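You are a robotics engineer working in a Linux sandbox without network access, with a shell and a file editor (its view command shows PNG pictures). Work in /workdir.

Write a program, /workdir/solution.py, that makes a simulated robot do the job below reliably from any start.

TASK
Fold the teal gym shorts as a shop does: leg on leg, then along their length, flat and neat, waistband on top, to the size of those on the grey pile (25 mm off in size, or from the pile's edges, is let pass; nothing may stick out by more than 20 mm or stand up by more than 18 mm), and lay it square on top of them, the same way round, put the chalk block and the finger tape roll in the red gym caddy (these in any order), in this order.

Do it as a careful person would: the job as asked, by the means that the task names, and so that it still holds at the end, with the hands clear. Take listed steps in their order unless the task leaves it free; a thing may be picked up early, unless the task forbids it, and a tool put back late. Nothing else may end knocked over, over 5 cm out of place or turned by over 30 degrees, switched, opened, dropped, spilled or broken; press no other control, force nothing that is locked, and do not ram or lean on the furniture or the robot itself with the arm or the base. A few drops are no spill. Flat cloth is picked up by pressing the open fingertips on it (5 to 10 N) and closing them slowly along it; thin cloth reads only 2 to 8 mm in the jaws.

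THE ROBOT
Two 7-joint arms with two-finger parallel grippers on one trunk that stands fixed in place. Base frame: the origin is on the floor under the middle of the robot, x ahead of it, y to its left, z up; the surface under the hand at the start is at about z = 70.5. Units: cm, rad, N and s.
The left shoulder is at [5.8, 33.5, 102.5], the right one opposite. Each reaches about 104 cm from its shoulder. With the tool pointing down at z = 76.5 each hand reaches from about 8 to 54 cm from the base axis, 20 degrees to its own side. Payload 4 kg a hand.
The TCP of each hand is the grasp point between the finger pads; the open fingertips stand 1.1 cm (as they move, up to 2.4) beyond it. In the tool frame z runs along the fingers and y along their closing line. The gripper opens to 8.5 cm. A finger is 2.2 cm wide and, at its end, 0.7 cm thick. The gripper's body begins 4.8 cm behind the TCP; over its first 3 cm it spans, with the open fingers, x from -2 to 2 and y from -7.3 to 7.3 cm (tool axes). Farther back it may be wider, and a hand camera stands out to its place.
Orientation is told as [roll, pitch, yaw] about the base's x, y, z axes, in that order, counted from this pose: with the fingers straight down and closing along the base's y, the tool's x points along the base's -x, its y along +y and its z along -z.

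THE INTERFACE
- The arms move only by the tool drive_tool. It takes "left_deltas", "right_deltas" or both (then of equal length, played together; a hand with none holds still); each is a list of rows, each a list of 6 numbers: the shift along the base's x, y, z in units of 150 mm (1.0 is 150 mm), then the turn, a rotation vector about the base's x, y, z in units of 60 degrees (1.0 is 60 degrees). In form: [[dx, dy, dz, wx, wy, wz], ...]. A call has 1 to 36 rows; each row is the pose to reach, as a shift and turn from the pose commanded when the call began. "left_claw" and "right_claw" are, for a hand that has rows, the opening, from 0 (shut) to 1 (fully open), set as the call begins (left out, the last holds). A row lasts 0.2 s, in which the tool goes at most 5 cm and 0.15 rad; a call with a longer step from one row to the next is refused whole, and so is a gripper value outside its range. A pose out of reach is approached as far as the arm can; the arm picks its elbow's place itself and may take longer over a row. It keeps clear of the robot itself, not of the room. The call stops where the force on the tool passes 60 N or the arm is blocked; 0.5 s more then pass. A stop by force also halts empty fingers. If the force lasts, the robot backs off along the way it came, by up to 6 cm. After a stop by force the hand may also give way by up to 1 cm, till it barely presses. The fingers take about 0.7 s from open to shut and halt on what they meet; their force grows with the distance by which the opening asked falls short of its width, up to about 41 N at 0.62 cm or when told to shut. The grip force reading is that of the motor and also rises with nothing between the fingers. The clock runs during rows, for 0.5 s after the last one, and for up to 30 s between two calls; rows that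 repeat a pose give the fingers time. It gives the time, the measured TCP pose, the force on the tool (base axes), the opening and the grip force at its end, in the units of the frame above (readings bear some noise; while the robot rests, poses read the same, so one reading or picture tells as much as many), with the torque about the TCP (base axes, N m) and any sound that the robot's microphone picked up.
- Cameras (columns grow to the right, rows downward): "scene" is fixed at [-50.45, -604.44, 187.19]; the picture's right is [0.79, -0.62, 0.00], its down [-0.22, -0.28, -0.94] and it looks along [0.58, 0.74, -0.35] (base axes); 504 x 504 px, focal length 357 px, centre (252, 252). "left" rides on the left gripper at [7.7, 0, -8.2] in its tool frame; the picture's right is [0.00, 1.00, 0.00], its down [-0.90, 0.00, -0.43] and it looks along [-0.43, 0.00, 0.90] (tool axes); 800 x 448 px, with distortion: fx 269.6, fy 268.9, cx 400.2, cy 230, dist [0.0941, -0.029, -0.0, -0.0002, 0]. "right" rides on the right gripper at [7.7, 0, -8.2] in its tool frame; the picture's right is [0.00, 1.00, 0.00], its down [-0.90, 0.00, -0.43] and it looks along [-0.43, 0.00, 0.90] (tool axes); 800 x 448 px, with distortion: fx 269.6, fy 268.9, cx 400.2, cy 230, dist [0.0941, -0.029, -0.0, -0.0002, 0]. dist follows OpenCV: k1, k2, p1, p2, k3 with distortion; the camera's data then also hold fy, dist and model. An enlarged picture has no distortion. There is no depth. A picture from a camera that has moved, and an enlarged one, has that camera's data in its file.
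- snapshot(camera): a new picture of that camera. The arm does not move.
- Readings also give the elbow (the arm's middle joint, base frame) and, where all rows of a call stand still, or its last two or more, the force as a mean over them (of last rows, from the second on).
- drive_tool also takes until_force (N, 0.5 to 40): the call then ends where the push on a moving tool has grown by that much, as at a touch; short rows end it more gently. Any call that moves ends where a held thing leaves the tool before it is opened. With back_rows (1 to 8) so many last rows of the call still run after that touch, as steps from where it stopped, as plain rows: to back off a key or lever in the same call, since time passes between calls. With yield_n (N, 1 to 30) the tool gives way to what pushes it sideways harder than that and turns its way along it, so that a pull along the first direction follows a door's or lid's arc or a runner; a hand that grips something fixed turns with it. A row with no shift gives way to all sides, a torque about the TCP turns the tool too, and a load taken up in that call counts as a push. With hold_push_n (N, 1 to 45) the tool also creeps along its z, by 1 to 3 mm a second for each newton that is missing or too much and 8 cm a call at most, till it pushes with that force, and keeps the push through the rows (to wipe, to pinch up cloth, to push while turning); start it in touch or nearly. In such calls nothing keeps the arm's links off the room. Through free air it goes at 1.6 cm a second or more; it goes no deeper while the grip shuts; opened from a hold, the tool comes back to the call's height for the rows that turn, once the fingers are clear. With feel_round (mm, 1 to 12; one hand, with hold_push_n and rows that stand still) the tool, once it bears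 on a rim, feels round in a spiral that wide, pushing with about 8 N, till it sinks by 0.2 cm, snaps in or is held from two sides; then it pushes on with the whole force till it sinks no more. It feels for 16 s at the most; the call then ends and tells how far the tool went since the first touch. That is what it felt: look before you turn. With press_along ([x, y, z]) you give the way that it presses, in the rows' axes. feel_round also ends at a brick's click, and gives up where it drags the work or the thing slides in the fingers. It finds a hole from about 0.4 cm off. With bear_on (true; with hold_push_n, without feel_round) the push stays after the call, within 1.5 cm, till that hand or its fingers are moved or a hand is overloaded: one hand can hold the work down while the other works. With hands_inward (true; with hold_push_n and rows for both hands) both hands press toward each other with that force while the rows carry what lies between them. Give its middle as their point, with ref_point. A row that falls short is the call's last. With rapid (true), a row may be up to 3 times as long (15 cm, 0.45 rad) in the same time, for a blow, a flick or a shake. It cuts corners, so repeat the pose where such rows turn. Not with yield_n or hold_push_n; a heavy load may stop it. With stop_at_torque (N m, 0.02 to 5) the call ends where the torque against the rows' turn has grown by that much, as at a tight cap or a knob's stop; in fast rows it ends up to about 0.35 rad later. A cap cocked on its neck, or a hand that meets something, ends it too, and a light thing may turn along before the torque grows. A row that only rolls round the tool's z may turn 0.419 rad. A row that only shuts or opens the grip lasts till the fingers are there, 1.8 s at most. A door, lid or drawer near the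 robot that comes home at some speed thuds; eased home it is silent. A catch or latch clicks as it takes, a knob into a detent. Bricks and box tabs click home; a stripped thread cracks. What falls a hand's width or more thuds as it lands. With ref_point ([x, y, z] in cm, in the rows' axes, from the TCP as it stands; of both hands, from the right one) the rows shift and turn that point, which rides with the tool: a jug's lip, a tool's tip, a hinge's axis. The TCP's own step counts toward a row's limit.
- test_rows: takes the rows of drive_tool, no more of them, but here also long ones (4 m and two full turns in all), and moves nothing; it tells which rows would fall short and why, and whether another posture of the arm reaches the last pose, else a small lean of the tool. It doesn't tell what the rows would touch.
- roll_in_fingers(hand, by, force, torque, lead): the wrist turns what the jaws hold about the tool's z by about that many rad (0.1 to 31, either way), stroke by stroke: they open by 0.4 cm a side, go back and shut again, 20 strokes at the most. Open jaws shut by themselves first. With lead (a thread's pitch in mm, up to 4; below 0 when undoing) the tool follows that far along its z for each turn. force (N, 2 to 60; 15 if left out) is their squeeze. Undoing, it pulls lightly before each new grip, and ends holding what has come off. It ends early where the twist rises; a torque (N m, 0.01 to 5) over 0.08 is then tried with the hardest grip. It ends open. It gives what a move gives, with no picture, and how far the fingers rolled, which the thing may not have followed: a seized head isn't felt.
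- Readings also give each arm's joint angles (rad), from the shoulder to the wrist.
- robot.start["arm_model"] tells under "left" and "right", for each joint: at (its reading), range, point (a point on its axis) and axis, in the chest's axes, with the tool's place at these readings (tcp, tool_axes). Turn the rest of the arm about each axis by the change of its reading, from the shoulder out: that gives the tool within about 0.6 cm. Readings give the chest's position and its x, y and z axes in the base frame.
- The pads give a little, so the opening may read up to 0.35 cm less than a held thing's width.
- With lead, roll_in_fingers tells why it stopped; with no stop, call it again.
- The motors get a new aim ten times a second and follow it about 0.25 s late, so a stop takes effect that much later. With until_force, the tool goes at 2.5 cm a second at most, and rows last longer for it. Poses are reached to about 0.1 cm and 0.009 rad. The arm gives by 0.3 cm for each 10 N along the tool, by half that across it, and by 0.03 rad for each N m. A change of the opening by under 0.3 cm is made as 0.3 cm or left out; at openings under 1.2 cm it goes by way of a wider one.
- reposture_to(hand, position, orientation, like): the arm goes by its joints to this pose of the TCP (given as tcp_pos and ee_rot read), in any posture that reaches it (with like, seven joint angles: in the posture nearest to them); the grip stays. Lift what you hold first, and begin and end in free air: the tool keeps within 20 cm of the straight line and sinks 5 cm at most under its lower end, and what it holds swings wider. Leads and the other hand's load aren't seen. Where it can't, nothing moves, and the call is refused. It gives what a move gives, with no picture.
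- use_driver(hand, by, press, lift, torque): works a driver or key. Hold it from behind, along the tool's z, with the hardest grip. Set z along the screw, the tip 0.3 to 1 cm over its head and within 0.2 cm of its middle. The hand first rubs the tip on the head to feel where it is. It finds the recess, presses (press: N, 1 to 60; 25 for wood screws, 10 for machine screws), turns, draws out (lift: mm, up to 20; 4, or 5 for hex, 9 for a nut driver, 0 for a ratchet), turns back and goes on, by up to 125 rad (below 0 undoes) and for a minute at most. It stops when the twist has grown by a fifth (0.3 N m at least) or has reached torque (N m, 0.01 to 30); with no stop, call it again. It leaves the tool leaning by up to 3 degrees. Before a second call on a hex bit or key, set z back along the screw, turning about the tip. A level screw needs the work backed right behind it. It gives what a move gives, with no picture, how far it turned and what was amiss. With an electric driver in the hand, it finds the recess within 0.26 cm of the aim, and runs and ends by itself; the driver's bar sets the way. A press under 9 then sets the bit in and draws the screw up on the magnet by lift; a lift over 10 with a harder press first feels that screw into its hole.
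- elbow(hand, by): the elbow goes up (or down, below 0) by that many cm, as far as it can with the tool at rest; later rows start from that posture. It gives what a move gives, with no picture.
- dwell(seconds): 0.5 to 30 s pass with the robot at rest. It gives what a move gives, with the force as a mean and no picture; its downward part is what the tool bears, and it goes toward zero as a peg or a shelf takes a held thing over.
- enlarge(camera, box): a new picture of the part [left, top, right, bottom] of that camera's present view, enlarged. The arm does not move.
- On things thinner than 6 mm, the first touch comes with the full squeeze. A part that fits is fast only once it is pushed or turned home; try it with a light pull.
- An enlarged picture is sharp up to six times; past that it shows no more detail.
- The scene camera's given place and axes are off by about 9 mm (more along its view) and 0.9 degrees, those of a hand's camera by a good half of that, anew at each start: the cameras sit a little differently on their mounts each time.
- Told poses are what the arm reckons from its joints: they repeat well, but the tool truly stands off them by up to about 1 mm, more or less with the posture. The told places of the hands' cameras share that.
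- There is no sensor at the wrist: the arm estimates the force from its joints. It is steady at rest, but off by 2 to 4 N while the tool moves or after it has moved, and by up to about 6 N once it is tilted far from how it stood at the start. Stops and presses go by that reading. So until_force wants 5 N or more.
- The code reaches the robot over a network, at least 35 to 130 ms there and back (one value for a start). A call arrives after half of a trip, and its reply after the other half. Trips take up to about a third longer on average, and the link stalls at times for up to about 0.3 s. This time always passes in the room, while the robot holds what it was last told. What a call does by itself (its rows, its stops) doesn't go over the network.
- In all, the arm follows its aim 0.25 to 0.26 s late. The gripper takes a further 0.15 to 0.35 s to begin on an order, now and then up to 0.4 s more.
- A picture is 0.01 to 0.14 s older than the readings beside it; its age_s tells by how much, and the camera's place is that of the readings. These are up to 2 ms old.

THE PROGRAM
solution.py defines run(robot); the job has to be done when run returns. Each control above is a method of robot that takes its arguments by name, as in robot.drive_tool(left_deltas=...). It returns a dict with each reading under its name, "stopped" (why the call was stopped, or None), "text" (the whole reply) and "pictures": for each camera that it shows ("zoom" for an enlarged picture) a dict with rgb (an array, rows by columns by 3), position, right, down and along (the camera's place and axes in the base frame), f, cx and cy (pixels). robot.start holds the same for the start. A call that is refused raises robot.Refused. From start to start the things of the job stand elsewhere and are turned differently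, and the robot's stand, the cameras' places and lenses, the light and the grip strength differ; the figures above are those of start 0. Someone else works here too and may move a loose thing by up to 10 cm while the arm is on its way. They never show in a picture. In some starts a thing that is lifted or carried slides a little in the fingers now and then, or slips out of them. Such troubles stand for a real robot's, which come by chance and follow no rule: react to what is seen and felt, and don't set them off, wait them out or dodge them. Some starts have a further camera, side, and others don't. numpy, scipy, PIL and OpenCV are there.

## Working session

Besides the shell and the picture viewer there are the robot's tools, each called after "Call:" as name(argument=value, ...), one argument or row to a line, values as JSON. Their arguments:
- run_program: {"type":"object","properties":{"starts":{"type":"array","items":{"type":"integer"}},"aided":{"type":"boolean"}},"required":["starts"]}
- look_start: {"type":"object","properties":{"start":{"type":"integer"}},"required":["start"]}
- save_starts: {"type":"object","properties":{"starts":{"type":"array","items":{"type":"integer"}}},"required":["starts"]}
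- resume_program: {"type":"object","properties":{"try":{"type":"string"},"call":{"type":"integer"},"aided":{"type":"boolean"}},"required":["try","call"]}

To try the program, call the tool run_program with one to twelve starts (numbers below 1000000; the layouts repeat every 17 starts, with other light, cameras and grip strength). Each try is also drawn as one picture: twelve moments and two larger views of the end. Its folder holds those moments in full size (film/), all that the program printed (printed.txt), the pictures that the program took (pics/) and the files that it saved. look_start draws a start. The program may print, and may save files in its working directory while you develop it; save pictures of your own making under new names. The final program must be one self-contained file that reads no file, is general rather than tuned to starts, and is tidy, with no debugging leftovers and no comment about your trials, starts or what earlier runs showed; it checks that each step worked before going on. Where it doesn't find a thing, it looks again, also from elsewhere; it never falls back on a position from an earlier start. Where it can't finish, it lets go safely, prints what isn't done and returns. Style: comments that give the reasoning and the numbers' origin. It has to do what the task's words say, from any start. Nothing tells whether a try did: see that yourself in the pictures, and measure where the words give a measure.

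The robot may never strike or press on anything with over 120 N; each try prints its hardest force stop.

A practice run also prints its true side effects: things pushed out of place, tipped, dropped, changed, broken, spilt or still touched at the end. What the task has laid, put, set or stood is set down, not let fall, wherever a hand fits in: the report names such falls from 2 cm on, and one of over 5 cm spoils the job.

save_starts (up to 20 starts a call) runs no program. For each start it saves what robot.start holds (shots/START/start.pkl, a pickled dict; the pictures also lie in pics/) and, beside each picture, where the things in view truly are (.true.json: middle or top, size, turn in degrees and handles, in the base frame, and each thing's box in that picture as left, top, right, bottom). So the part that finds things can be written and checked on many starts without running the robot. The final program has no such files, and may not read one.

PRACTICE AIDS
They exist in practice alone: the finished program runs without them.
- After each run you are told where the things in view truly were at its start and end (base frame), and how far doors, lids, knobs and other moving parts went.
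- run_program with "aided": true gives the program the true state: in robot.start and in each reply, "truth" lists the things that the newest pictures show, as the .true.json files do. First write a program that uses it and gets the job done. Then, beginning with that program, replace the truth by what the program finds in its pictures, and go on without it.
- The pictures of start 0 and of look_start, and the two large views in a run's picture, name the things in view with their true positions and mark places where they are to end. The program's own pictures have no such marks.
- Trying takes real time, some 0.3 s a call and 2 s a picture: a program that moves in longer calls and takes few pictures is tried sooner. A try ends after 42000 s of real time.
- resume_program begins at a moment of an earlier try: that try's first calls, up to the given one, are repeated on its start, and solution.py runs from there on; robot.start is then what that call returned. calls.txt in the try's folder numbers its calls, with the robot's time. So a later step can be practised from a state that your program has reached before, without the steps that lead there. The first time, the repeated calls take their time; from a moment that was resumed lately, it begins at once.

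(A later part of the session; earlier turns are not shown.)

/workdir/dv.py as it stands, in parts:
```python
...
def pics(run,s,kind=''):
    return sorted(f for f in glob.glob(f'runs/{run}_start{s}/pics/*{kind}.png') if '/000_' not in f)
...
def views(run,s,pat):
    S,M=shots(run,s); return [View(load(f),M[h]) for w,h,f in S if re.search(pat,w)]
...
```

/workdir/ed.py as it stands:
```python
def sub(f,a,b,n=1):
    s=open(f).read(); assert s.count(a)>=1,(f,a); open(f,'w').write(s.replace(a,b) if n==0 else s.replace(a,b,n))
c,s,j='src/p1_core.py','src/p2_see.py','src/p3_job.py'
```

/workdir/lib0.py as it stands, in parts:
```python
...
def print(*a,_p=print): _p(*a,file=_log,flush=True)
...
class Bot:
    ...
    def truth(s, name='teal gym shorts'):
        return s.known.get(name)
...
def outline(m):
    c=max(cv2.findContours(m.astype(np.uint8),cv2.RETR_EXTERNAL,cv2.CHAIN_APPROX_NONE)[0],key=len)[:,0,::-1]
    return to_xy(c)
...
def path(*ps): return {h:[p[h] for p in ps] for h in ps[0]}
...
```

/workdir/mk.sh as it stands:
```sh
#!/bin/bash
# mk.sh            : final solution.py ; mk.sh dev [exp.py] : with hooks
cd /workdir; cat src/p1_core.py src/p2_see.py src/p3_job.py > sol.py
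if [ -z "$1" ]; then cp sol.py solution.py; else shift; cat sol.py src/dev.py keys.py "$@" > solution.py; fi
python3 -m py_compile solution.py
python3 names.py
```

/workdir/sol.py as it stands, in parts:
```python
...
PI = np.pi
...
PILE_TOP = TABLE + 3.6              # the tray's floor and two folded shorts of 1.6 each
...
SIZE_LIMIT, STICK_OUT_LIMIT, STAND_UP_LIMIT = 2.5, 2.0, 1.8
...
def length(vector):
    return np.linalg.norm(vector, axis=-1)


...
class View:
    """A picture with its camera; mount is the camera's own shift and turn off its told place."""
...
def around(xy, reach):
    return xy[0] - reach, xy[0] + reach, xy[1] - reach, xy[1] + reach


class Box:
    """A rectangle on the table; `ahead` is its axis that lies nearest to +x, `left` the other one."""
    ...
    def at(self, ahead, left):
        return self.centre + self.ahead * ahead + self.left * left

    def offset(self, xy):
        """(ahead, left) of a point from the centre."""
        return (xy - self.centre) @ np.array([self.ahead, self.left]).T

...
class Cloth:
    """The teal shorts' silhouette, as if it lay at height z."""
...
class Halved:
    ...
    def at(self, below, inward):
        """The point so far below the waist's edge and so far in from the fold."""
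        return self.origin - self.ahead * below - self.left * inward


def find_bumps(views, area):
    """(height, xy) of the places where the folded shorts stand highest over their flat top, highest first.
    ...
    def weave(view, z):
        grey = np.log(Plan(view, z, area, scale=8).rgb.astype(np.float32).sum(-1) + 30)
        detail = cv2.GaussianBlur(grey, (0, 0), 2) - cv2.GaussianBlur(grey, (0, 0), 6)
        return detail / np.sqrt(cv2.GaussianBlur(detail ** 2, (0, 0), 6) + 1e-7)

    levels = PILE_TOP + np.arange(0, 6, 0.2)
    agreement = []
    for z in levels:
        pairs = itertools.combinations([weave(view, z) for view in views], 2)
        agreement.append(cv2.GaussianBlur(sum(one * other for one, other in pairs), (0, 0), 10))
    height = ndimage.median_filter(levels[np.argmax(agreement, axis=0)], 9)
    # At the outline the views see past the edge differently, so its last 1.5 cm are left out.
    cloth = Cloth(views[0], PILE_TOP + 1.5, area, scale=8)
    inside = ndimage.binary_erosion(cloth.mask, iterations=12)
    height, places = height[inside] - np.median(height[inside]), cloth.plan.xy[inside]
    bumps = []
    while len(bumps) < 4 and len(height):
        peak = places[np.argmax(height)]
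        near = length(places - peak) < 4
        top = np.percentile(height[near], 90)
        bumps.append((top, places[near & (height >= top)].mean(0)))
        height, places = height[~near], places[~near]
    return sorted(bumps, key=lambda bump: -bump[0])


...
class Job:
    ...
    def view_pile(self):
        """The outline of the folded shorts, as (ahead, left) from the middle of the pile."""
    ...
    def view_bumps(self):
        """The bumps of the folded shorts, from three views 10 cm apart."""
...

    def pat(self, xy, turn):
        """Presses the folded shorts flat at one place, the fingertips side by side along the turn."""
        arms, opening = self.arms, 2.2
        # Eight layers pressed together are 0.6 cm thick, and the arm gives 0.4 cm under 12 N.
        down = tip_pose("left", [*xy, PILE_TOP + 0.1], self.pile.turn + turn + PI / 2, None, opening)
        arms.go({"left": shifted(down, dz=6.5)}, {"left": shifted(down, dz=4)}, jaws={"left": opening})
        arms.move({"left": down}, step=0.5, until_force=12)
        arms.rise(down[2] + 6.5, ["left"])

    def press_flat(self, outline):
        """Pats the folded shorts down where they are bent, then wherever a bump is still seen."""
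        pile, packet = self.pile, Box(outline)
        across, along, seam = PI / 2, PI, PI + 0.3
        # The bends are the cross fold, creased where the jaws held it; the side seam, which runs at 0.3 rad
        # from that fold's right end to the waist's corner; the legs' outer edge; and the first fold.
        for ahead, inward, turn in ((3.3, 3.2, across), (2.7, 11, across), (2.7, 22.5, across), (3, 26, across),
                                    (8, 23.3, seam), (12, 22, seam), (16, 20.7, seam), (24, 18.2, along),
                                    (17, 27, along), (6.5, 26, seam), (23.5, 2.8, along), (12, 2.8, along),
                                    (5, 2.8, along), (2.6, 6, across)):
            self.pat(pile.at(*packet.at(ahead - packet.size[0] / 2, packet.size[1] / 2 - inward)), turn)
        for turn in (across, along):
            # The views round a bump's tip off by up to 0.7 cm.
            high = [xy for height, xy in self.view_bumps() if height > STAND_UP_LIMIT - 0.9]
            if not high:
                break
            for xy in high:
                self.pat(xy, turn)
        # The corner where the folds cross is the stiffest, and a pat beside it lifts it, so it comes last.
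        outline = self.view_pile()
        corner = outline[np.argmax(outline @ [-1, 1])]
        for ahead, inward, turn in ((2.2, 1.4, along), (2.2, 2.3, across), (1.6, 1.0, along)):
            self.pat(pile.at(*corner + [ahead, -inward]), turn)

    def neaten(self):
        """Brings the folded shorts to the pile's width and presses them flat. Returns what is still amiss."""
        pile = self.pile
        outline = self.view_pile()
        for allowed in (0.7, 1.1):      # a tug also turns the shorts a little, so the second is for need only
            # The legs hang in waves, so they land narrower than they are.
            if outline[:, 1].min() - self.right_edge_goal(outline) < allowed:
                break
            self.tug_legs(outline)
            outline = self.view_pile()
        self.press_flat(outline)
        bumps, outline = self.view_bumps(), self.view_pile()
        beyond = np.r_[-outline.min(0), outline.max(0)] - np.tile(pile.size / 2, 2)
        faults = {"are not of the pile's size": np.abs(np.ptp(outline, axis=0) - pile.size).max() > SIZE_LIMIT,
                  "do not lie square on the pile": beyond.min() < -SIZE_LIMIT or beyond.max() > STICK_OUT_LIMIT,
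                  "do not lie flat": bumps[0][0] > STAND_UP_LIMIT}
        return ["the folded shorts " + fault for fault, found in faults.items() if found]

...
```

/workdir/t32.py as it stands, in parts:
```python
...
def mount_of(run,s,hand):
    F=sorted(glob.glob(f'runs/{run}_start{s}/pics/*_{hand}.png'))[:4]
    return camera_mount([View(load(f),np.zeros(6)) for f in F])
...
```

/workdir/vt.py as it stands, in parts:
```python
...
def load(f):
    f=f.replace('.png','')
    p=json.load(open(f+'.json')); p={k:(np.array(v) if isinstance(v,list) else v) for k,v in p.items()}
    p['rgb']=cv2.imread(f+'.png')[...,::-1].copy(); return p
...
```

```bash
cd /workdir; cp -r src src_v9; python3 - <<'E'
from ed import *
sub(s,'''(0, 0), 2) - cv2.GaussianBlur(grey, (0, 0), 6)
        return detail / np.sqrt(cv2.GaussianBlur(detail ** 2, (0, 0), 6) + 1e-7)''','''(0, 0), 1) - cv2.GaussianBlur(grey, (0, 0), 4)
        return detail / np.sqrt(cv2.GaussianBlur(detail ** 2, (0, 0), 3) + 1e-7)''')
t=open(s).read(); a=t.index("        agreement.append(cv2.GaussianBlur(sum(one"); b=t.index("    return sorted(bumps")
t=t[:a]+'''        agreement.append(cv2.GaussianBlur(np.mean([one * other for one, other in pairs], axis=0), (0, 0), 6))
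    height = ndimage.median_filter(levels[np.argmax(agreement, axis=0)], 9)
    best = np.max(agreement, axis=0)        # 1 where the views are alike, 0 where they are unrelated
    # At the outline the views see past the edge differently, so its last centimetre is left out.
    cloth = Cloth(views[0], PILE_TOP + 1.5, area, scale=8)
    inside = ndimage.binary_erosion(cloth.mask, iterations=9)
    sure = inside & (best >= min(0.5, np.median(best[inside])))
    height, places = height[sure] - np.median(height[sure]), cloth.plan.xy[sure]
    bumps = []
    while len(bumps) < 6 and len(height):
        near = length(places - places[np.argmax(height)]) < 4
        # A bump's top has to fill 20 cells, a third of a cm2; the blur rounds about 0.2 cm off it.
        top = np.sort(height[near])[-20:][0]
        bumps.append((top + 0.2, places[near & (height >= top)].mean(0)))
        height, places = height[~near], places[~near]
'''+t[b:]; open(s,'w').write(t)
sub(j,'''    def pat(self, xy, turn):
        """Presses the folded shorts flat at one place, the fingertips side by side along the turn."""
        arms, opening = self.arms, 2.2
''','''    def pat(self, xy, turn, opening=2.2):
        """Presses the folded shorts flat at one place, the fingertips side by side along the turn."""
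        arms = self.arms
''')
sub(j,'''    def press_flat(self, outline):''','''    def pat_corner(self, outline, side):
        """Pats one end of the cross fold, 1 the left and -1 the right; its tip is too near the edge to measure."""
        corner = outline[np.argmax(outline @ [-1, side])]
        for ahead, inward, turn in ((2.2, 1.4, PI), (2.2, 2.3, PI / 2), (1.6, 1.0, PI)):
            self.pat(self.pile.at(*corner + [ahead, -side * inward]), turn)

    def press_flat(self, outline):''')
sub(j,"across, along, seam = PI / 2, PI, PI + 0.3","across, aslant, along, seam = PI / 2, 0.75 * PI, PI, PI + 0.3")
t=open(j).read(); a=t.index("        for turn in (across, along):\n"); b=t.index("    def neaten(self)")
t=t[:a]+'''        outline = self.view_pile()
        self.pat_corner(outline, -1)
        for turn in (across, along, across):
            # The corner where the folds cross is the stiffest, and a pat beside it lifts it again.
            self.pat_corner(outline, 1)
            # A height is good to about 0.25 cm, so twice that is kept to the limit.
            high = [xy for height, xy in self.view_bumps() if height > STAND_UP_LIMIT - 0.5]
            if not high:
                break
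            # Nearly shut, the fingertips cannot straddle a narrow bump; aslant, they cross both folds.
            for xy, way in itertools.product(high[:3], (turn, aslant)):
                self.pat(xy, way, 1.3)

'''+t[b:]; open(j,'w').write(t)
sub(j,"bumps[0][0] > STAND_UP_LIMIT}","round(bumps[0][0], 1) > STAND_UP_LIMIT}")
E
./mk.sh; awk 'length>120' solution.py; diff final_033.py solution.py | head -110
cat > t37.py <<'E'
from t32 import *
cv2.setNumThreads(1)
def f(a):
    run,s=a; p=np.array(truth(int(s))['folded gym shorts']['centre'][:2]); M=mount_of(run,s,'left')
    V=[View(load(x),M) for x in [x for x in pics(run,s) if 'zoom' in x][-3:]][::-1]
    return s,[(round(float(h),1),np.round(xy-p).tolist()) for h,xy in find_bumps(V,around(p,18))[:3]]
if __name__=='__main__':
    for r in Pool(2).map(f,[(d.split('/')[1][:3],d.split('start')[1]) for d in sorted(glob.glob('runs/03[34]_start*'))]): print(*r)
E
timeout 100 python3 t37.py
python3 - <<'E'
from sol import *
class A:
    def __getattr__(s,n): return lambda *a,**k: None
j=Job.__new__(Job); j.arms=A(); j.pile=Box([[28,20],[55,50],[28,50],[55,20]])
o=np.array([[-14,-13.],[-14,14],[14,15],[14,-4],[8,-15]]); j.view_pile=lambda:o
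B=iter([[(1.6,np.array([30,47.])),(1.2,np.array([40,30.]))],[(1.2,np.array([30,47.]))]]); j.view_bumps=lambda:next(B)
p=j.pat; n=[]; j.pat=lambda xy,t,*w:(p(xy,t,*w),n.append((np.round(j.pile.offset(xy),1).tolist(),round(t,2),*w)))
j.press_flat(o); print(len(n),n[14:])
E
```

```text
600,601c600,601
<         detail = cv2.GaussianBlur(grey, (0, 0), 2) - cv2.GaussianBlur(grey, (0, 0), 6)
<         return detail / np.sqrt(cv2.GaussianBlur(detail ** 2, (0, 0), 6) + 1e-7)
---
>         detail = cv2.GaussianBlur(grey, (0, 0), 1) - cv2.GaussianBlur(grey, (0, 0), 4)
>         return detail / np.sqrt(cv2.GaussianBlur(detail ** 2, (0, 0), 3) + 1e-7)
607c607
<         agreement.append(cv2.GaussianBlur(sum(one * other for one, other in pairs), (0, 0), 10))
---
>         agreement.append(cv2.GaussianBlur(np.mean([one * other for one, other in pairs], axis=0), (0, 0), 6))
609c609,610
<     # At the outline the views see past the edge differently, so its last 1.5 cm are left out.
---
>     best = np.max(agreement, axis=0)        # 1 where the views are alike, 0 where they are unrelated
>     # At the outline the views see past the edge differently, so its last centimetre is left out.
611,612c612,614
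<     inside = ndimage.binary_erosion(cloth.mask, iterations=12)
<     height, places = height[inside] - np.median(height[inside]), cloth.plan.xy[inside]
---
>     inside = ndimage.binary_erosion(cloth.mask, iterations=9)
>     sure = inside & (best >= min(0.5, np.median(best[inside])))
>     height, places = height[sure] - np.median(height[sure]), cloth.plan.xy[sure]
614,618c616,620
<     while len(bumps) < 4 and len(height):
<         peak = places[np.argmax(height)]
<         near = length(places - peak) < 4
<         top = np.percentile(height[near], 90)
<         bumps.append((top, places[near & (height >= top)].mean(0)))
---
>     while len(bumps) < 6 and len(height):
>         near = length(places - places[np.argmax(height)]) < 4
>         # A bump's top has to fill 20 cells, a third of a cm2; the blur rounds about 0.2 cm off it.
>         top = np.sort(height[near])[-20:][0]
>         bumps.append((top + 0.2, places[near & (height >= top)].mean(0)))
1013c1015
<     def pat(self, xy, turn):
---
>     def pat(self, xy, turn, opening=2.2):
1015c1017
<         arms, opening = self.arms, 2.2
---
>         arms = self.arms
1021a1024,1029
>     def pat_corner(self, outline, side):
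>         """Pats one end of the cross fold, 1 the left and -1 the right; its tip is too near the edge to measure."""
>         corner = outline[np.argmax(outline @ [-1, side])]
>         for ahead, inward, turn in ((2.2, 1.4, PI), (2.2, 2.3, PI / 2), (1.6, 1.0, PI)):
>             self.pat(self.pile.at(*corner + [ahead, -side * inward]), turn)
> 
1025c1033
<         across, along, seam = PI / 2, PI, PI + 0.3
---
>         across, aslant, along, seam = PI / 2, 0.75 * PI, PI, PI + 0.3
1033,1035c1041,1047
<         for turn in (across, along):
<             # The views round a bump's tip off by up to 0.7 cm.
<             high = [xy for height, xy in self.view_bumps() if height > STAND_UP_LIMIT - 0.9]
---
>         outline = self.view_pile()
>         self.pat_corner(outline, -1)
>         for turn in (across, along, across):
>             # The corner where the folds cross is the stiffest, and a pat beside it lifts it again.
>             self.pat_corner(outline, 1)
>             # A height is good to about 0.25 cm, so twice that is kept to the limit.
>             high = [xy for height, xy in self.view_bumps() if height > STAND_UP_LIMIT - 0.5]
1038,1044c1050,1052
<             for xy in high:
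<                 self.pat(xy, turn)
<         # The corner where the folds cross is the stiffest, and a pat beside it lifts it, so it comes last.
<         outline = self.view_pile()
<         corner = outline[np.argmax(outline @ [-1, 1])]
<         for ahead, inward, turn in ((2.2, 1.4, along), (2.2, 2.3, across), (1.6, 1.0, along)):
<             self.pat(pile.at(*corner + [ahead, -inward]), turn)
---
>             # Nearly shut, the fingertips cannot straddle a narrow bump; aslant, they cross both folds.
>             for xy, way in itertools.product(high[:3], (turn, aslant)):
>                 self.pat(xy, way, 1.3)
1061c1069
<                   "do not lie flat": bumps[0][0] > STAND_UP_LIMIT}
---
>                   "do not lie flat": round(bumps[0][0], 1) > STAND_UP_LIMIT}
204 [(1.2, [6.0, -9.0]), (1.2, [-7.0, -8.0]), (1.0, [-11.0, -8.0])]
205 [(1.6, [-10.0, 7.0]), (1.4, [-10.0, 11.0]), (1.2, [-7.0, 3.0])]
206 [(1.2, [-10.0, 11.0]), (0.8, [7.0, 13.0]), (0.8, [-11.0, -10.0])]
207 [(1.2, [-11.0, -11.0]), (1.0, [-2.0, -9.0]), (1.0, [-6.0, -10.0])]
208 [(1.6, [-10.0, 10.0]), (1.4, [-10.0, -9.0]), (1.2, [-3.0, -7.0])]
209 [(1.2, [-2.0, -7.0]), (1.0, [-5.0, 13.0]), (1.0, [-7.0, -8.0])]
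210 [(1.2, [-3.0, -8.0]), (1.0, [-5.0, -9.0]), (0.8, [4.0, 13.0])]
211 [(1.2, [1.0, -8.0]), (1.0, [-3.0, -8.0]), (1.0, [-7.0, -9.0])]
216 [(1.2, [-7.0, -8.0]), (1.2, [-4.0, -4.0]), (1.2, [-10.0, -9.0])]
217 [(1.2, [2.0, -7.0]), (1.2, [-5.0, -8.0]), (1.0, [-2.0, -8.0])]
218 [(1.4, [-8.0, 9.0]), (0.8, [-1.0, 6.0]), (0.8, [-7.0, -8.0])]
220 [(1.4, [-11.0, -10.0]), (1.0, [-10.0, 9.0]), (1.0, [2.0, -5.0])]
123456 [(1.4, [-11.0, -10.0]), (1.0, [1.0, -11.0]), (1.0, [-10.0, -1.0])]
212 [(1.4, [-6.0, 11.0]), (1.2, [-3.0, -8.0]), (1.2, [-4.0, 2.0])]
213 [(1.2, [-0.0, -8.0]), (1.2, [-4.0, -6.0]), (1.2, [-9.0, 7.0])]
214 [(1.2, [-10.0, 11.0]), (0.8, [-2.0, -7.0]), (0.8, [-5.0, 11.0])]
215 [(1.2, [-10.0, 2.0]), (1.0, [-11.0, -2.0]), (1.0, [-8.0, -9.0])]
219 [(1.2, [-2.0, -6.0]), (1.2, [-8.0, 11.0]), (1.0, [-7.0, -8.0])]
31415 [(1.6, [-10.0, 0.0]), (1.2, [-12.0, -7.0]), (1.2, [2.0, -7.0])]
40404 [(1.0, [-4.0, -9.0]), (0.8, [-9.0, 8.0]), (0.8, [1.0, -7.0])]
5003 [(1.4, [-3.0, -6.0]), (1.2, [-6.0, -7.0]), (1.0, [3.0, -6.0])]
65536 [(1.4, [-5.0, 8.0]), (1.0, [-10.0, -11.0]), (0.8, [1.0, 11.0])]
77777 [(1.8, [-10.0, 11.0]), (1.4, [-11.0, 7.0]), (1.0, [-5.0, 11.0])]
900001 [(1.2, [1.0, -8.0]), (1.0, [-3.0, -9.0]), (1.0, [-7.0, -11.0])]
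25 [([-11.8, -11.6], 3.14), ([-11.8, -10.7], 1.57), ([-12.4, -12.0], 3.14), ([-11.8, 12.6], 3.14), ([-11.8, 11.7], 1.57), ([-12.4, 13.0], 3.14), ([-11.5, 12.0], 1.57, 1.3), ([-11.5, 12.0], 2.36, 1.3), ([-11.8, 12.6], 3.14), ([-11.8, 11.7], 1.57), ([-12.4, 13.0], 3.14)]
```

Call:
run_program(
  starts=[306,307,308,310,312,314,317,319,320,322],
  aided=false,
)

```text
start 306: the program ran to its end; ended at 368 s after 206 calls; force stops 0; side effects: none; picture: runs/042_start306/film.png
truly, at the start (base frame, cm): teal gym shorts middle [55.5, -17.3, 74.0], its own corners (two of the hem, then the upper outer ends) [[60.4, -18.4, 70.6], [59.9, -6.6, 70.6], [48.8, -5.4, 71.0], [46.5, -20.2, 70.7]], the middle of its top edge [53.4, -9.6, 70.6], 18% lying open; chalk block middle [73.6, 32.1, 72.0], turned -81.0 degrees; red gym caddy top [73.2, 16.5, 70.9], turned -90.0 degrees; finger tape roll middle [73.0, 43.3, 71.7], turned -83.0 degrees; folded gym shorts middle [49.6, 31.5, 73.3], turned -88.0 degrees; gym caddy middle [73.2, 16.5, 72.7], turned -90.0 degrees; folded gym shorts middle [48.8, 31.3, 71.7], turned -91.0 degrees; linen tray middle [49.9, 32.1, 71.1], turned -90.0 degrees
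truly, at the end (base frame, cm): teal gym shorts middle [47.9, 33.0, 75.0], its own corners (two of the hem, then the upper outer ends) [[53.7, 19.3, 74.3], [55.1, 16.0, 74.2], [62.6, 28.6, 74.6], [60.6, 30.3, 75.8]], the middle of its top edge [61.7, 47.6, 74.8], 31% lying open; chalk block middle [73.0, 12.7, 72.4], turned -88.0 degrees; red gym caddy top [73.2, 16.5, 70.9], turned -90.0 degrees; finger tape roll middle [72.9, 20.1, 72.1], turned -83.0 degrees; gym caddy middle [73.2, 16.5, 72.7], turned -90.0 degrees; folded gym shorts middle [49.6, 31.6, 73.3], turned -89.0 degrees; folded gym shorts middle [48.8, 31.4, 71.7], turned -91.0 degrees; linen tray middle [50.0, 32.1, 71.1], turned -90.0 degrees
truly, parts that move: coffee mill drawer slides from 0 (shut) to 75 (open) mm: 0 at the start, 0 to 0 on the way, 0 at the end
The job is done.

start 307: the program ran to its end; ended at 345 s after 208 calls; force stops 0; side effects: none; picture: runs/042_start307/film.png
truly, at the start (base frame, cm): teal gym shorts middle [45.5, -12.3, 74.0], its own corners (two of the hem, then the upper outer ends) [[50.4, -13.4, 70.6], [49.9, -1.6, 70.6], [38.8, -0.4, 71.0], [36.5, -15.2, 70.7]], the middle of its top edge [43.4, -4.6, 70.6], 18% lying open; chalk block middle [61.1, 36.4, 72.0], turned -104.0 degrees; red gym caddy top [62.3, 21.2, 70.9], turned -92.0 degrees; finger tape roll middle [60.8, 46.0, 71.7], turned -97.0 degrees; gym caddy middle [62.3, 21.2, 72.7], turned -92.0 degrees; folded gym shorts middle [37.2, 34.0, 73.3], turned -89.0 degrees; linen tray middle [37.6, 34.5, 71.1], turned -90.0 degrees; folded gym shorts middle [36.4, 33.8, 71.7], turned -91.0 degrees; coffee pad middle [65.0, -47.5, 72.3], turned 0.0 degrees;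 coffee pad middle [65.0, -47.5, 71.1], turned 0.0 degrees; coffee mill crank middle [54.0, -63.7, 90.3], turned to 0.0 degrees (shut 0.0, open 360.0); coffee dripper middle [75.7, -52.8, 86.4], turned 170.0 degrees; coffee mill middle [54.0, -57.0, 78.8], turned -90.0 degrees
truly, at the end (base frame, cm): teal gym shorts middle [36.4, 35.0, 75.0], its own corners (two of the hem, then the upper outer ends) [[42.2, 20.4, 74.2], [45.1, 21.8, 74.4], [51.2, 30.6, 74.0], [49.5, 31.0, 76.0]], the middle of its top edge [50.9, 48.0, 75.2], 31% lying open; chalk block middle [61.7, 17.2, 72.4], turned -90.0 degrees; red gym caddy top [62.3, 21.2, 70.9], turned -92.0 degrees; finger tape roll middle [62.0, 24.7, 72.1], turned -100.0 degrees; gym caddy middle [62.3, 21.2, 72.7], turned -92.0 degrees; folded gym shorts middle [37.2, 34.0, 73.3], turned -89.0 degrees; folded gym shorts middle [36.4, 33.8, 71.7], turned -91.0 degrees; linen tray middle [37.6, 34.5, 71.1], turned -90.0 degrees
truly, parts that move: coffee mill crank turns from 0 (shut) to 360 (open) degrees: 0 at the start, 0 to 0 on the way, 0 at the end; coffee mill drawer slides from 0 (shut) to 75 (open) mm: 0 at the start, 0 to 0 on the way, 0 at the end
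The job is done.

start 308: the program ran to its end; ended at 490 s after 292 calls; force stops 0; side effects: none; picture: runs/042_start308/film.png
truly, at the start (base frame, cm): teal gym shorts middle [50.5, -12.3, 74.0], its own corners (two of the hem, then the upper outer ends) [[55.4, -13.4, 70.6], [54.9, -1.6, 70.6], [43.8, -0.4, 71.0], [41.5, -15.2, 70.7]], the middle of its top edge [48.4, -4.6, 70.6], 18% lying open; chalk block middle [68.6, 36.6, 72.0], turned -72.0 degrees; red gym caddy top [66.7, 22.4, 70.9], turned -89.0 degrees; finger tape roll middle [67.3, 45.8, 71.7], turned -69.0 degrees; folded gym shorts middle [41.0, 36.4, 73.3], turned -90.0 degrees; folded gym shorts middle [40.2, 36.3, 71.7], turned -92.0 degrees; linen tray middle [41.4, 37.0, 71.1], turned -91.0 degrees; coffee mill crank middle [59.0, -63.7, 90.3], turned to 0.0 degrees (shut 0.0, open 360.0)
truly, at the end (base frame, cm): teal gym shorts middle [39.7, 38.0, 75.1], its own corners (two of the hem, then the upper outer ends) [[40.6, 25.9, 74.3], [47.7, 23.2, 74.2], [54.3, 33.1, 75.0], [52.2, 35.5, 76.1]], the middle of its top edge [53.7, 51.6, 74.9], 31% lying open; chalk block middle [66.5, 18.5, 72.4], turned -89.0 degrees; red gym caddy top [66.7, 22.4, 70.9], turned -89.0 degrees; finger tape roll middle [66.3, 25.8, 72.1], turned -69.0 degrees; gym caddy middle [66.7, 22.4, 72.7], turned -89.0 degrees; folded gym shorts middle [41.1, 36.5, 73.3], turned -90.0 degrees; folded gym shorts middle [40.3, 36.3, 71.7], turned -92.0 degrees; linen tray middle [41.5, 37.0, 71.1], turned -91.0 degrees
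truly, parts that move: coffee mill crank turns from 0 (shut) to 360 (open) degrees: 0 at the start, 0 to 0 on the way, 0 at the end; coffee mill drawer slides from 0 (shut) to 75 (open) mm: 0 at the start, 0 to 0 on the way, 0 at the end
The job is done.

start 310: the program ran to its end; ended at 517 s after 298 calls; force stops 0; side effects: none; picture: runs/042_start310/film.png
truly, at the start (base frame, cm): teal gym shorts middle [55.5, -2.3, 74.0], its own corners (two of the hem, then the upper outer ends) [[60.4, -3.4, 70.6], [59.9, 8.4, 70.6], [48.8, 9.6, 71.0], [46.5, -5.2, 70.7]], the middle of its top edge [53.4, 5.4, 70.6], 18% lying open; chalk block middle [70.7, 43.8, 72.0], turned -81.0 degrees; red gym caddy top [72.3, 28.6, 70.9], turned -93.0 degrees; finger tape roll middle [72.4, 53.3, 71.7], turned -79.0 degrees; folded gym shorts middle [47.8, 43.5, 73.3], turned -89.0 degrees; linen tray middle [48.2, 44.0, 71.1], turned -90.0 degrees; gym caddy middle [72.3, 28.6, 72.7], turned -93.0 degrees; folded gym shorts middle [47.0, 43.2, 71.7], turned -91.0 degrees; coffee mill crank middle [64.0, -53.7, 90.3], turned to 0.0 degrees (shut 0.0, open 360.0); coffee mill middle [64.0, -47.0, 78.8], turned -90.0 degrees; coffee pad middle [75.0, -37.5, 72.3], turned 0.0 degrees; coffee mill drawer middle [61.8, -47.0, 73.7], slid to 0.0 (shut 0.0, open 7.5); coffee pad middle [75.0, -37.5, 71.1], turned 0.0 degrees
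truly, at the end (base frame, cm): teal gym shorts middle [46.6, 44.2, 75.1], its own corners (two of the hem, then the upper outer ends) [[51.2, 32.2, 74.3], [53.4, 30.6, 74.3], [62.0, 40.3, 74.4], [59.5, 41.0, 76.0]], the middle of its top edge [60.5, 58.3, 75.6], 31% lying open; chalk block middle [71.7, 24.5, 72.4], turned -93.0 degrees; red gym caddy top [72.3, 28.6, 70.9], turned -93.0 degrees; finger tape roll middle [72.1, 32.1, 72.1], turned -80.0 degrees; gym caddy middle [72.3, 28.6, 72.7], turned -93.0 degrees; folded gym shorts middle [47.9, 43.5, 73.3], turned -89.0 degrees; folded gym shorts middle [47.1, 43.3, 71.7], turned -91.0 degrees; linen tray middle [48.3, 44.0, 71.1], turned -90.0 degrees
truly, parts that move: coffee mill crank turns from 0 (shut) to 360 (open) degrees: 0 at the start, 0 to 0 on the way, 0 at the end; coffee mill drawer slides from 0 (shut) to 75 (open) mm: 0 at the start, 0 to 0 on the way, 0 at the end
Trying again: an arm was stopped on its way (stopped in row 3 (left hand): the held thing left the tool; the commanded pose is now the measured one)
The job is done.

start 312: the program ran to its end; ended at 439 s after 267 calls; force stops 0; side effects: none; picture: runs/042_start312/film.png
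truly, at the start (base frame, cm): teal gym shorts middle [45.5, -7.3, 74.0], its own corners (two of the hem, then the upper outer ends) [[50.4, -8.4, 70.6], [49.9, 3.4, 70.6], [38.8, 4.6, 71.0], [36.5, -10.2, 70.7]], the middle of its top edge [43.4, 0.4, 70.6], 18% lying open; chalk block middle [60.4, 41.7, 72.0], turned -59.0 degrees; red gym caddy top [62.3, 26.5, 70.9], turned -90.0 degrees; finger tape roll middle [62.9, 51.8, 71.7], turned -82.0 degrees; gym caddy middle [62.3, 26.5, 72.7], turned -90.0 degrees; coffee pad middle [65.0, -42.5, 72.3], turned 0.0 degrees; coffee pad middle [65.0, -42.5, 71.1], turned 0.0 degrees; coffee dripper middle [75.7, -47.8, 86.4], turned 170.0 degrees; coffee mill middle [54.0, -52.0, 78.8], turned -90.0 degrees; coffee mill crank middle [54.0, -58.7, 90.3], turned to 0.0 degrees (shut 0.0, open 360.0); folded gym shorts middle [37.4, 38.7, 73.3], turned -88.0 degrees; coffee mill drawer middle [51.8, -52.0, 73.7], slid to 0.0 (shut 0.0, open 7.5); folded gym shorts middle [36.6, 38.5, 71.7], turned -90.0 degrees; linen tray middle [37.8, 39.2, 71.1], turned -89.0 degrees; coffee carafe middle [75.4, -47.7, 76.3], turned 170.0 degrees
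truly, at the end (base frame, cm): teal gym shorts middle [36.4, 40.1, 75.0], its own corners (two of the hem, then the upper outer ends) [[40.1, 27.3, 74.2], [44.7, 24.4, 74.1], [51.1, 35.4, 74.0], [49.2, 35.4, 75.6]], the middle of its top edge [51.0, 52.8, 75.3], 31% lying open; chalk block middle [62.2, 22.9, 72.4], turned -90.0 degrees; red gym caddy top [62.3, 26.5, 70.9], turned -90.0 degrees; finger tape roll middle [62.2, 30.4, 72.1], turned -82.0 degrees; gym caddy middle [62.3, 26.5, 72.7], turned -90.0 degrees; folded gym shorts middle [37.4, 38.7, 73.3], turned -88.0 degrees; folded gym shorts middle [36.7, 38.5, 71.7], turned -90.0 degrees; linen tray middle [37.8, 39.2, 71.1], turned -89.0 degrees
truly, parts that move: coffee mill crank turns from 0 (shut) to 360 (open) degrees: 0 at the start, 0 to 0 on the way, 0 at the end; coffee mill drawer slides from 0 (shut) to 75 (open) mm: 0 at the start, 0 to 0 on the way, 0 at the end
The job is done.

start 314: the program ran to its end; ended at 415 s after 236 calls; force stops 0; side effects: none; picture: runs/042_start314/film.png
truly, at the start (base frame, cm): teal gym shorts middle [45.5, -7.3, 74.0], its own corners (two of the hem, then the upper outer ends) [[50.4, -8.4, 70.6], [49.9, 3.4, 70.6], [38.8, 4.6, 71.0], [36.5, -10.2, 70.7]], the middle of its top edge [43.4, 0.4, 70.6], 18% lying open; chalk block middle [64.3, 42.4, 72.0], turned -98.0 degrees; red gym caddy top [60.3, 27.0, 70.9], turned -89.0 degrees; finger tape roll middle [61.5, 53.6, 71.7], turned -105.0 degrees; gym caddy middle [60.3, 27.0, 72.7], turned -89.0 degrees; coffee pad middle [65.0, -42.5, 72.3], turned 0.0 degrees; coffee mill crank middle [54.0, -58.7, 90.3], turned to 0.0 degrees (shut 0.0, open 360.0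); coffee pad middle [65.0, -42.5, 71.1], turned 0.0 degrees; coffee mill middle [54.0, -52.0, 78.8], turned -90.0 degrees; coffee mill drawer middle [51.8, -52.0, 73.7], slid to 0.0 (shut 0.0, open 7.5); folded gym shorts middle [36.2, 38.8, 73.3], turned -91.0 degrees; coffee dripper middle [75.7, -47.8, 86.4], turned 170.0 degrees; folded gym shorts middle [35.4, 38.7, 71.7], turned -93.0 degrees; linen tray middle [36.6, 39.3, 71.1], turned -92.0 degrees; coffee carafe middle [75.4, -47.7, 76.3], turned 170.0 degrees
truly, at the end (base frame, cm): teal gym shorts middle [35.5, 40.4, 75.0], its own corners (two of the hem, then the upper outer ends) [[39.8, 27.2, 74.3], [41.5, 23.6, 74.2], [51.1, 36.3, 74.5], [48.8, 36.9, 76.1]], the middle of its top edge [50.3, 54.3, 75.6], 32% lying open; chalk block middle [60.2, 22.9, 72.4], turned -89.0 degrees; red gym caddy top [60.3, 27.0, 70.9], turned -89.0 degrees; finger tape roll middle [60.0, 30.7, 72.1], turned -105.0 degrees; gym caddy middle [60.3, 27.0, 72.7], turned -89.0 degrees; folded gym shorts middle [36.2, 38.8, 73.3], turned -91.0 degrees; folded gym shorts middle [35.4, 38.8, 71.7], turned -93.0 degrees; linen tray middle [36.6, 39.3, 71.1], turned -92.0 degrees
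truly, parts that move: coffee mill crank turns from 0 (shut) to 360 (open) degrees: 0 at the start, 0 to 0 on the way, 0 at the end; coffee mill drawer slides from 0 (shut) to 75 (open) mm: 0 at the start, 0 to 0 on the way, 0 at the end
The job is done.

start 317: the program ran to its end; ended at 349 s after 205 calls; force stops 0; side effects: none; picture: runs/042_start317/film.png
truly, at the start (base frame, cm): teal gym shorts middle [55.5, -12.3, 74.0], its own corners (two of the hem, then the upper outer ends) [[60.4, -13.4, 70.6], [59.9, -1.6, 70.6], [48.8, -0.4, 71.0], [46.5, -15.2, 70.7]], the middle of its top edge [53.4, -4.6, 70.6], 18% lying open; chalk block middle [71.3, 37.5, 72.0], turned -87.0 degrees; red gym caddy top [72.7, 23.0, 70.9], turned -87.0 degrees; finger tape roll middle [71.8, 45.0, 71.7], turned -99.0 degrees; folded gym shorts middle [47.8, 30.1, 73.3], turned -85.0 degrees; folded gym shorts middle [47.0, 30.2, 71.7], turned -88.0 degrees; linen tray middle [48.1, 30.7, 71.1], turned -87.0 degrees; gym caddy middle [72.7, 23.0, 72.7], turned -87.0 degrees
truly, at the end (base frame, cm): teal gym shorts middle [46.4, 31.5, 75.1], its own corners (two of the hem, then the upper outer ends) [[51.4, 19.3, 74.2], [55.4, 16.0, 73.6], [61.3, 27.2, 74.5], [59.2, 28.5, 75.6]], the middle of its top edge [60.1, 46.0, 74.8], 30% lying open; chalk block middle [72.8, 18.9, 72.4], turned -87.0 degrees; red gym caddy top [72.7, 23.0, 70.9], turned -87.0 degrees; finger tape roll middle [72.3, 26.3, 72.1], turned -99.0 degrees; gym caddy middle [72.7, 23.0, 72.7], turned -87.0 degrees; folded gym shorts middle [47.8, 30.1, 73.3], turned -85.0 degrees; folded gym shorts middle [47.1, 30.2, 71.7], turned -88.0 degrees; linen tray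 middle [48.1, 30.7, 71.1], turned -87.0 degrees
truly, parts that move: coffee mill drawer slides from 0 (shut) to 75 (open) mm: 0 at the start, 0 to 0 on the way, 0 at the end; coffee mill crank turns from 0 (shut) to 360 (open) degrees: 0 at the start, 0 to 0 on the way, 0 at the end
The job is done.

start 319: the program ran to its end; ended at 395 s after 231 calls; force stops 0; side effects: none; picture: runs/042_start319/film.png
truly, at the start (base frame, cm): teal gym shorts middle [48.2, -12.4, 74.0], its own corners (two of the hem, then the upper outer ends) [[53.1, -13.4, 70.6], [52.5, -1.7, 70.6], [41.4, -0.5, 71.0], [39.3, -15.4, 70.7]], the middle of its top edge [46.1, -4.8, 70.6], 18% lying open; chalk block middle [69.7, 37.2, 72.0], turned -101.0 degrees; red gym caddy top [68.2, 21.5, 70.9], turned -90.0 degrees; finger tape roll middle [66.5, 45.4, 71.7], turned -77.0 degrees; folded gym shorts middle [42.4, 32.3, 73.3], turned -84.0 degrees; folded gym shorts middle [41.8, 32.4, 71.7], turned -87.0 degrees; linen tray middle [42.8, 32.9, 71.1], turned -85.0 degrees; gym caddy middle [68.2, 21.5, 72.7], turned -90.0 degrees
truly, at the end (base frame, cm): teal gym shorts middle [41.3, 33.5, 75.0], its own corners (two of the hem, then the upper outer ends) [[46.8, 21.3, 74.2], [51.1, 18.7, 73.8], [56.7, 30.7, 74.1], [54.8, 30.6, 75.6]], the middle of its top edge [54.5, 48.3, 75.5], 31% lying open; chalk block middle [68.0, 17.4, 72.4], turned -90.0 degrees; red gym caddy top [68.2, 21.5, 70.9], turned -90.0 degrees; finger tape roll middle [67.8, 25.1, 72.1], turned -77.0 degrees; gym caddy middle [68.2, 21.5, 72.7], turned -90.0 degrees; folded gym shorts middle [42.5, 32.3, 73.3], turned -84.0 degrees; folded gym shorts middle [41.8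, 32.4, 71.7], turned -87.0 degrees; linen tray middle [42.8, 32.9, 71.1], turned -85.0 degrees
truly, parts that move: coffee mill drawer slides from 0 (shut) to 75 (open) mm: 0 at the start, 0 to 0 on the way, 0 at the end; coffee mill crank turns from 0 (shut) to 360 (open) degrees: 0 at the start, 0 to 0 on the way, 0 at the end
The job is done.

start 320: the program ran to its end; ended at 408 s after 251 calls; force stops 0; side effects: none; picture: runs/042_start320/film.png
truly, at the start (base frame, cm): teal gym shorts middle [55.5, -12.3, 74.0], its own corners (two of the hem, then the upper outer ends) [[60.4, -13.4, 70.6], [59.9, -1.6, 70.6], [48.8, -0.4, 71.0], [46.5, -15.2, 70.7]], the middle of its top edge [53.4, -4.6, 70.6], 18% lying open; chalk block middle [70.8, 35.3, 72.0], turned -88.0 degrees; red gym caddy top [73.2, 21.5, 70.9], turned -90.0 degrees; finger tape roll middle [74.2, 43.3, 71.7], turned -110.0 degrees; folded gym shorts middle [47.5, 36.2, 73.3], turned -96.0 degrees; folded gym shorts middle [46.8, 36.9, 71.7], turned -98.0 degrees; linen tray middle [48.0, 36.7, 71.1], turned -97.0 degrees
truly, at the end (base frame, cm): teal gym shorts middle [46.2, 38.0, 75.0], its own corners (two of the hem, then the upper outer ends) [[47.0, 24.1, 74.3], [52.2, 20.6, 74.3], [60.4, 31.3, 74.9], [59.1, 34.5, 75.7]], the middle of its top edge [61.7, 50.0, 74.9], 31% lying open; chalk block middle [72.7, 17.1, 72.4], turned -90.0 degrees; red gym caddy top [73.2, 21.5, 70.9], turned -90.0 degrees; finger tape roll middle [72.8, 24.7, 72.1], turned -109.0 degrees; gym caddy middle [73.2, 21.5, 72.7], turned -90.0 degrees; folded gym shorts middle [47.6, 36.2, 73.3], turned -96.0 degrees; folded gym shorts middle [46.9, 36.9,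 71.7], turned -98.0 degrees; linen tray middle [48.0, 36.7, 71.1], turned -97.0 degrees
truly, parts that move: coffee mill drawer slides from 0 (shut) to 75 (open) mm: 0 at the start, 0 to 0 on the way, 0 at the end; coffee mill crank turns from 0 (shut) to 360 (open) degrees: 0 at the start, 0 to 0 on the way, 0 at the end
Trying again: the chalk block has moved
The job is done.

start 322: the program ran to its end; ended at 353 s after 205 calls; force stops 0; side effects: none; picture: runs/042_start322/film.png
truly, at the start (base frame, cm): teal gym shorts middle [50.5, -7.3, 74.0], its own corners (two of the hem, then the upper outer ends) [[55.4, -8.4, 70.6], [54.9, 3.4, 70.6], [43.8, 4.6, 71.0], [41.5, -10.2, 70.7]], the middle of its top edge [48.4, 0.4, 70.6], 18% lying open; chalk block middle [67.6, 41.3, 72.0], turned -112.0 degrees; red gym caddy top [67.0, 20.7, 70.9], turned -85.0 degrees; finger tape roll middle [63.2, 52.5, 71.7], turned -94.0 degrees; folded gym shorts middle [42.5, 40.3, 73.3], turned -88.0 degrees; folded gym shorts middle [41.7, 40.1, 71.7], turned -91.0 degrees; linen tray middle [42.9, 40.9, 71.1], turned -90.0 degrees
truly, at the end (base frame, cm): teal gym shorts middle [41.0, 41.8, 75.1], its own corners (two of the hem, then the upper outer ends) [[46.1, 28.4, 74.3], [51.4, 26.8, 74.5], [54.9, 36.7, 74.7], [54.1, 39.0, 75.6]], the middle of its top edge [54.4, 55.9, 74.8], 30% lying open; chalk block middle [67.2, 16.6, 72.4], turned -86.0 degrees; red gym caddy top [67.0, 20.7, 70.9], turned -85.0 degrees; finger tape roll middle [66.5, 24.2, 72.1], turned -139.0 degrees; gym caddy middle [67.0, 20.7, 72.7], turned -85.0 degrees; folded gym shorts middle [42.6, 40.4, 73.3], turned -89.0 degrees; folded gym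 shorts middle [41.8, 40.1, 71.7], turned -91.0 degrees; linen tray middle [42.9, 40.9, 71.1], turned -90.0 degrees
truly, parts that move: coffee mill crank turns from 0 (shut) to 360 (open) degrees: 0 at the start, 0 to 0 on the way, 0 at the end; coffee mill drawer slides from 0 (shut) to 75 (open) mm: 0 at the start, 0 to 0 on the way, 0 at the end
The job is done.
```

```bash
cd /workdir; cmp solution.py runs/042_start306/solution.py && cp solution.py final_042.py && echo same_as_run; python3 t32.py 042 306 307 308 310 312 314 317 319 320 322
python3 - <<'E'
from PIL import Image, ImageDraw
import glob,os
A=sorted(glob.glob('runs/042_start310/pics/*.png')); z=max(k for k,f in enumerate(A) if 'zoom' in f)
fs=[f for f in A[z+1:] if 'left' in f]
W,H=400,224; cols=4; rows=(len(fs)+cols-1)//cols
S=Image.new('RGB',(W*cols,H*rows))
for i,f in enumerate(fs):
    im=Image.open(f).convert('RGB').resize((W,H)); ImageDraw.Draw(im).text((3,3),os.path.basename(f),fill=(255,255,0)); S.paste(im,((i%cols)*W,(i//cols)*H))
S.save('tmp/m.png')
E
```

```text
same_as_run
306 size-pile [-0.1 -0.1] own [-0.6 -0.5] turn -1.6 beyond[near,right,far,left] [ 0.6 -0.3 -0.7  0.2] bump 1.2 p99.7-med 1.7
307 size-pile [-0.1 -1.5] own [-0.2 -1.5] turn -0.1 beyond[near,right,far,left] [-0.5 -0.5  0.3 -0.9] bump 1.4 p99.7-med 1.0
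308 size-pile [-0.2 -0.9] own [-0.5 -0.7] turn -1.9 beyond[near,right,far,left] [ 0.5 -1.  -0.7  0. ] bump 1.6 p99.7-med 1.6
310 size-pile [ 0.5 -1.4] own [ 0.2 -1.6] turn  1.8 beyond[near,right,far,left] [ 0.7 -0.5 -0.2 -0.9] bump 1.2 p99.7-med 1.1
312 size-pile [ 0.8 -0.8] own [-0.1 -1.4] turn -2.9 beyond[near,right,far,left] [ 0.5 -0.8  0.4 -0. ] bump 1.4 p99.7-med 1.2
314 size-pile [ 1.1 -0.4] own [ 1.1 -0.3] turn -0.3 beyond[near,right,far,left] [-0.  -0.4  1.1  0.1] bump 1.4 p99.7-med 1.2
317 size-pile [ 0.4 -1.2] own [-0.5 -1.5] turn -2.9 beyond[near,right,far,left] [ 0.7 -0.8 -0.4 -0.4] bump 1.0 p99.7-med 0.9
319 size-pile [ 0.4 -1.4] own [ 0.2 -1.6] turn -1.2 beyond[near,right,far,left] [ 0.4 -1.   0.  -0.4] bump 1.2 p99.7-med 1.0
320 size-pile [ 0.1 -0.8] own [-0.  -0.7] turn -0.7 beyond[near,right,far,left] [ 0.4 -1.  -0.4  0.2] bump 1.2 p99.7-med 1.1
322 size-pile [-0.3 -1.1] own [-0.6 -1.2] turn -1.5 beyond[near,right,far,left] [ 0.5 -1.1 -0.8  0. ] bump 1.2 p99.7-med 1.0
```

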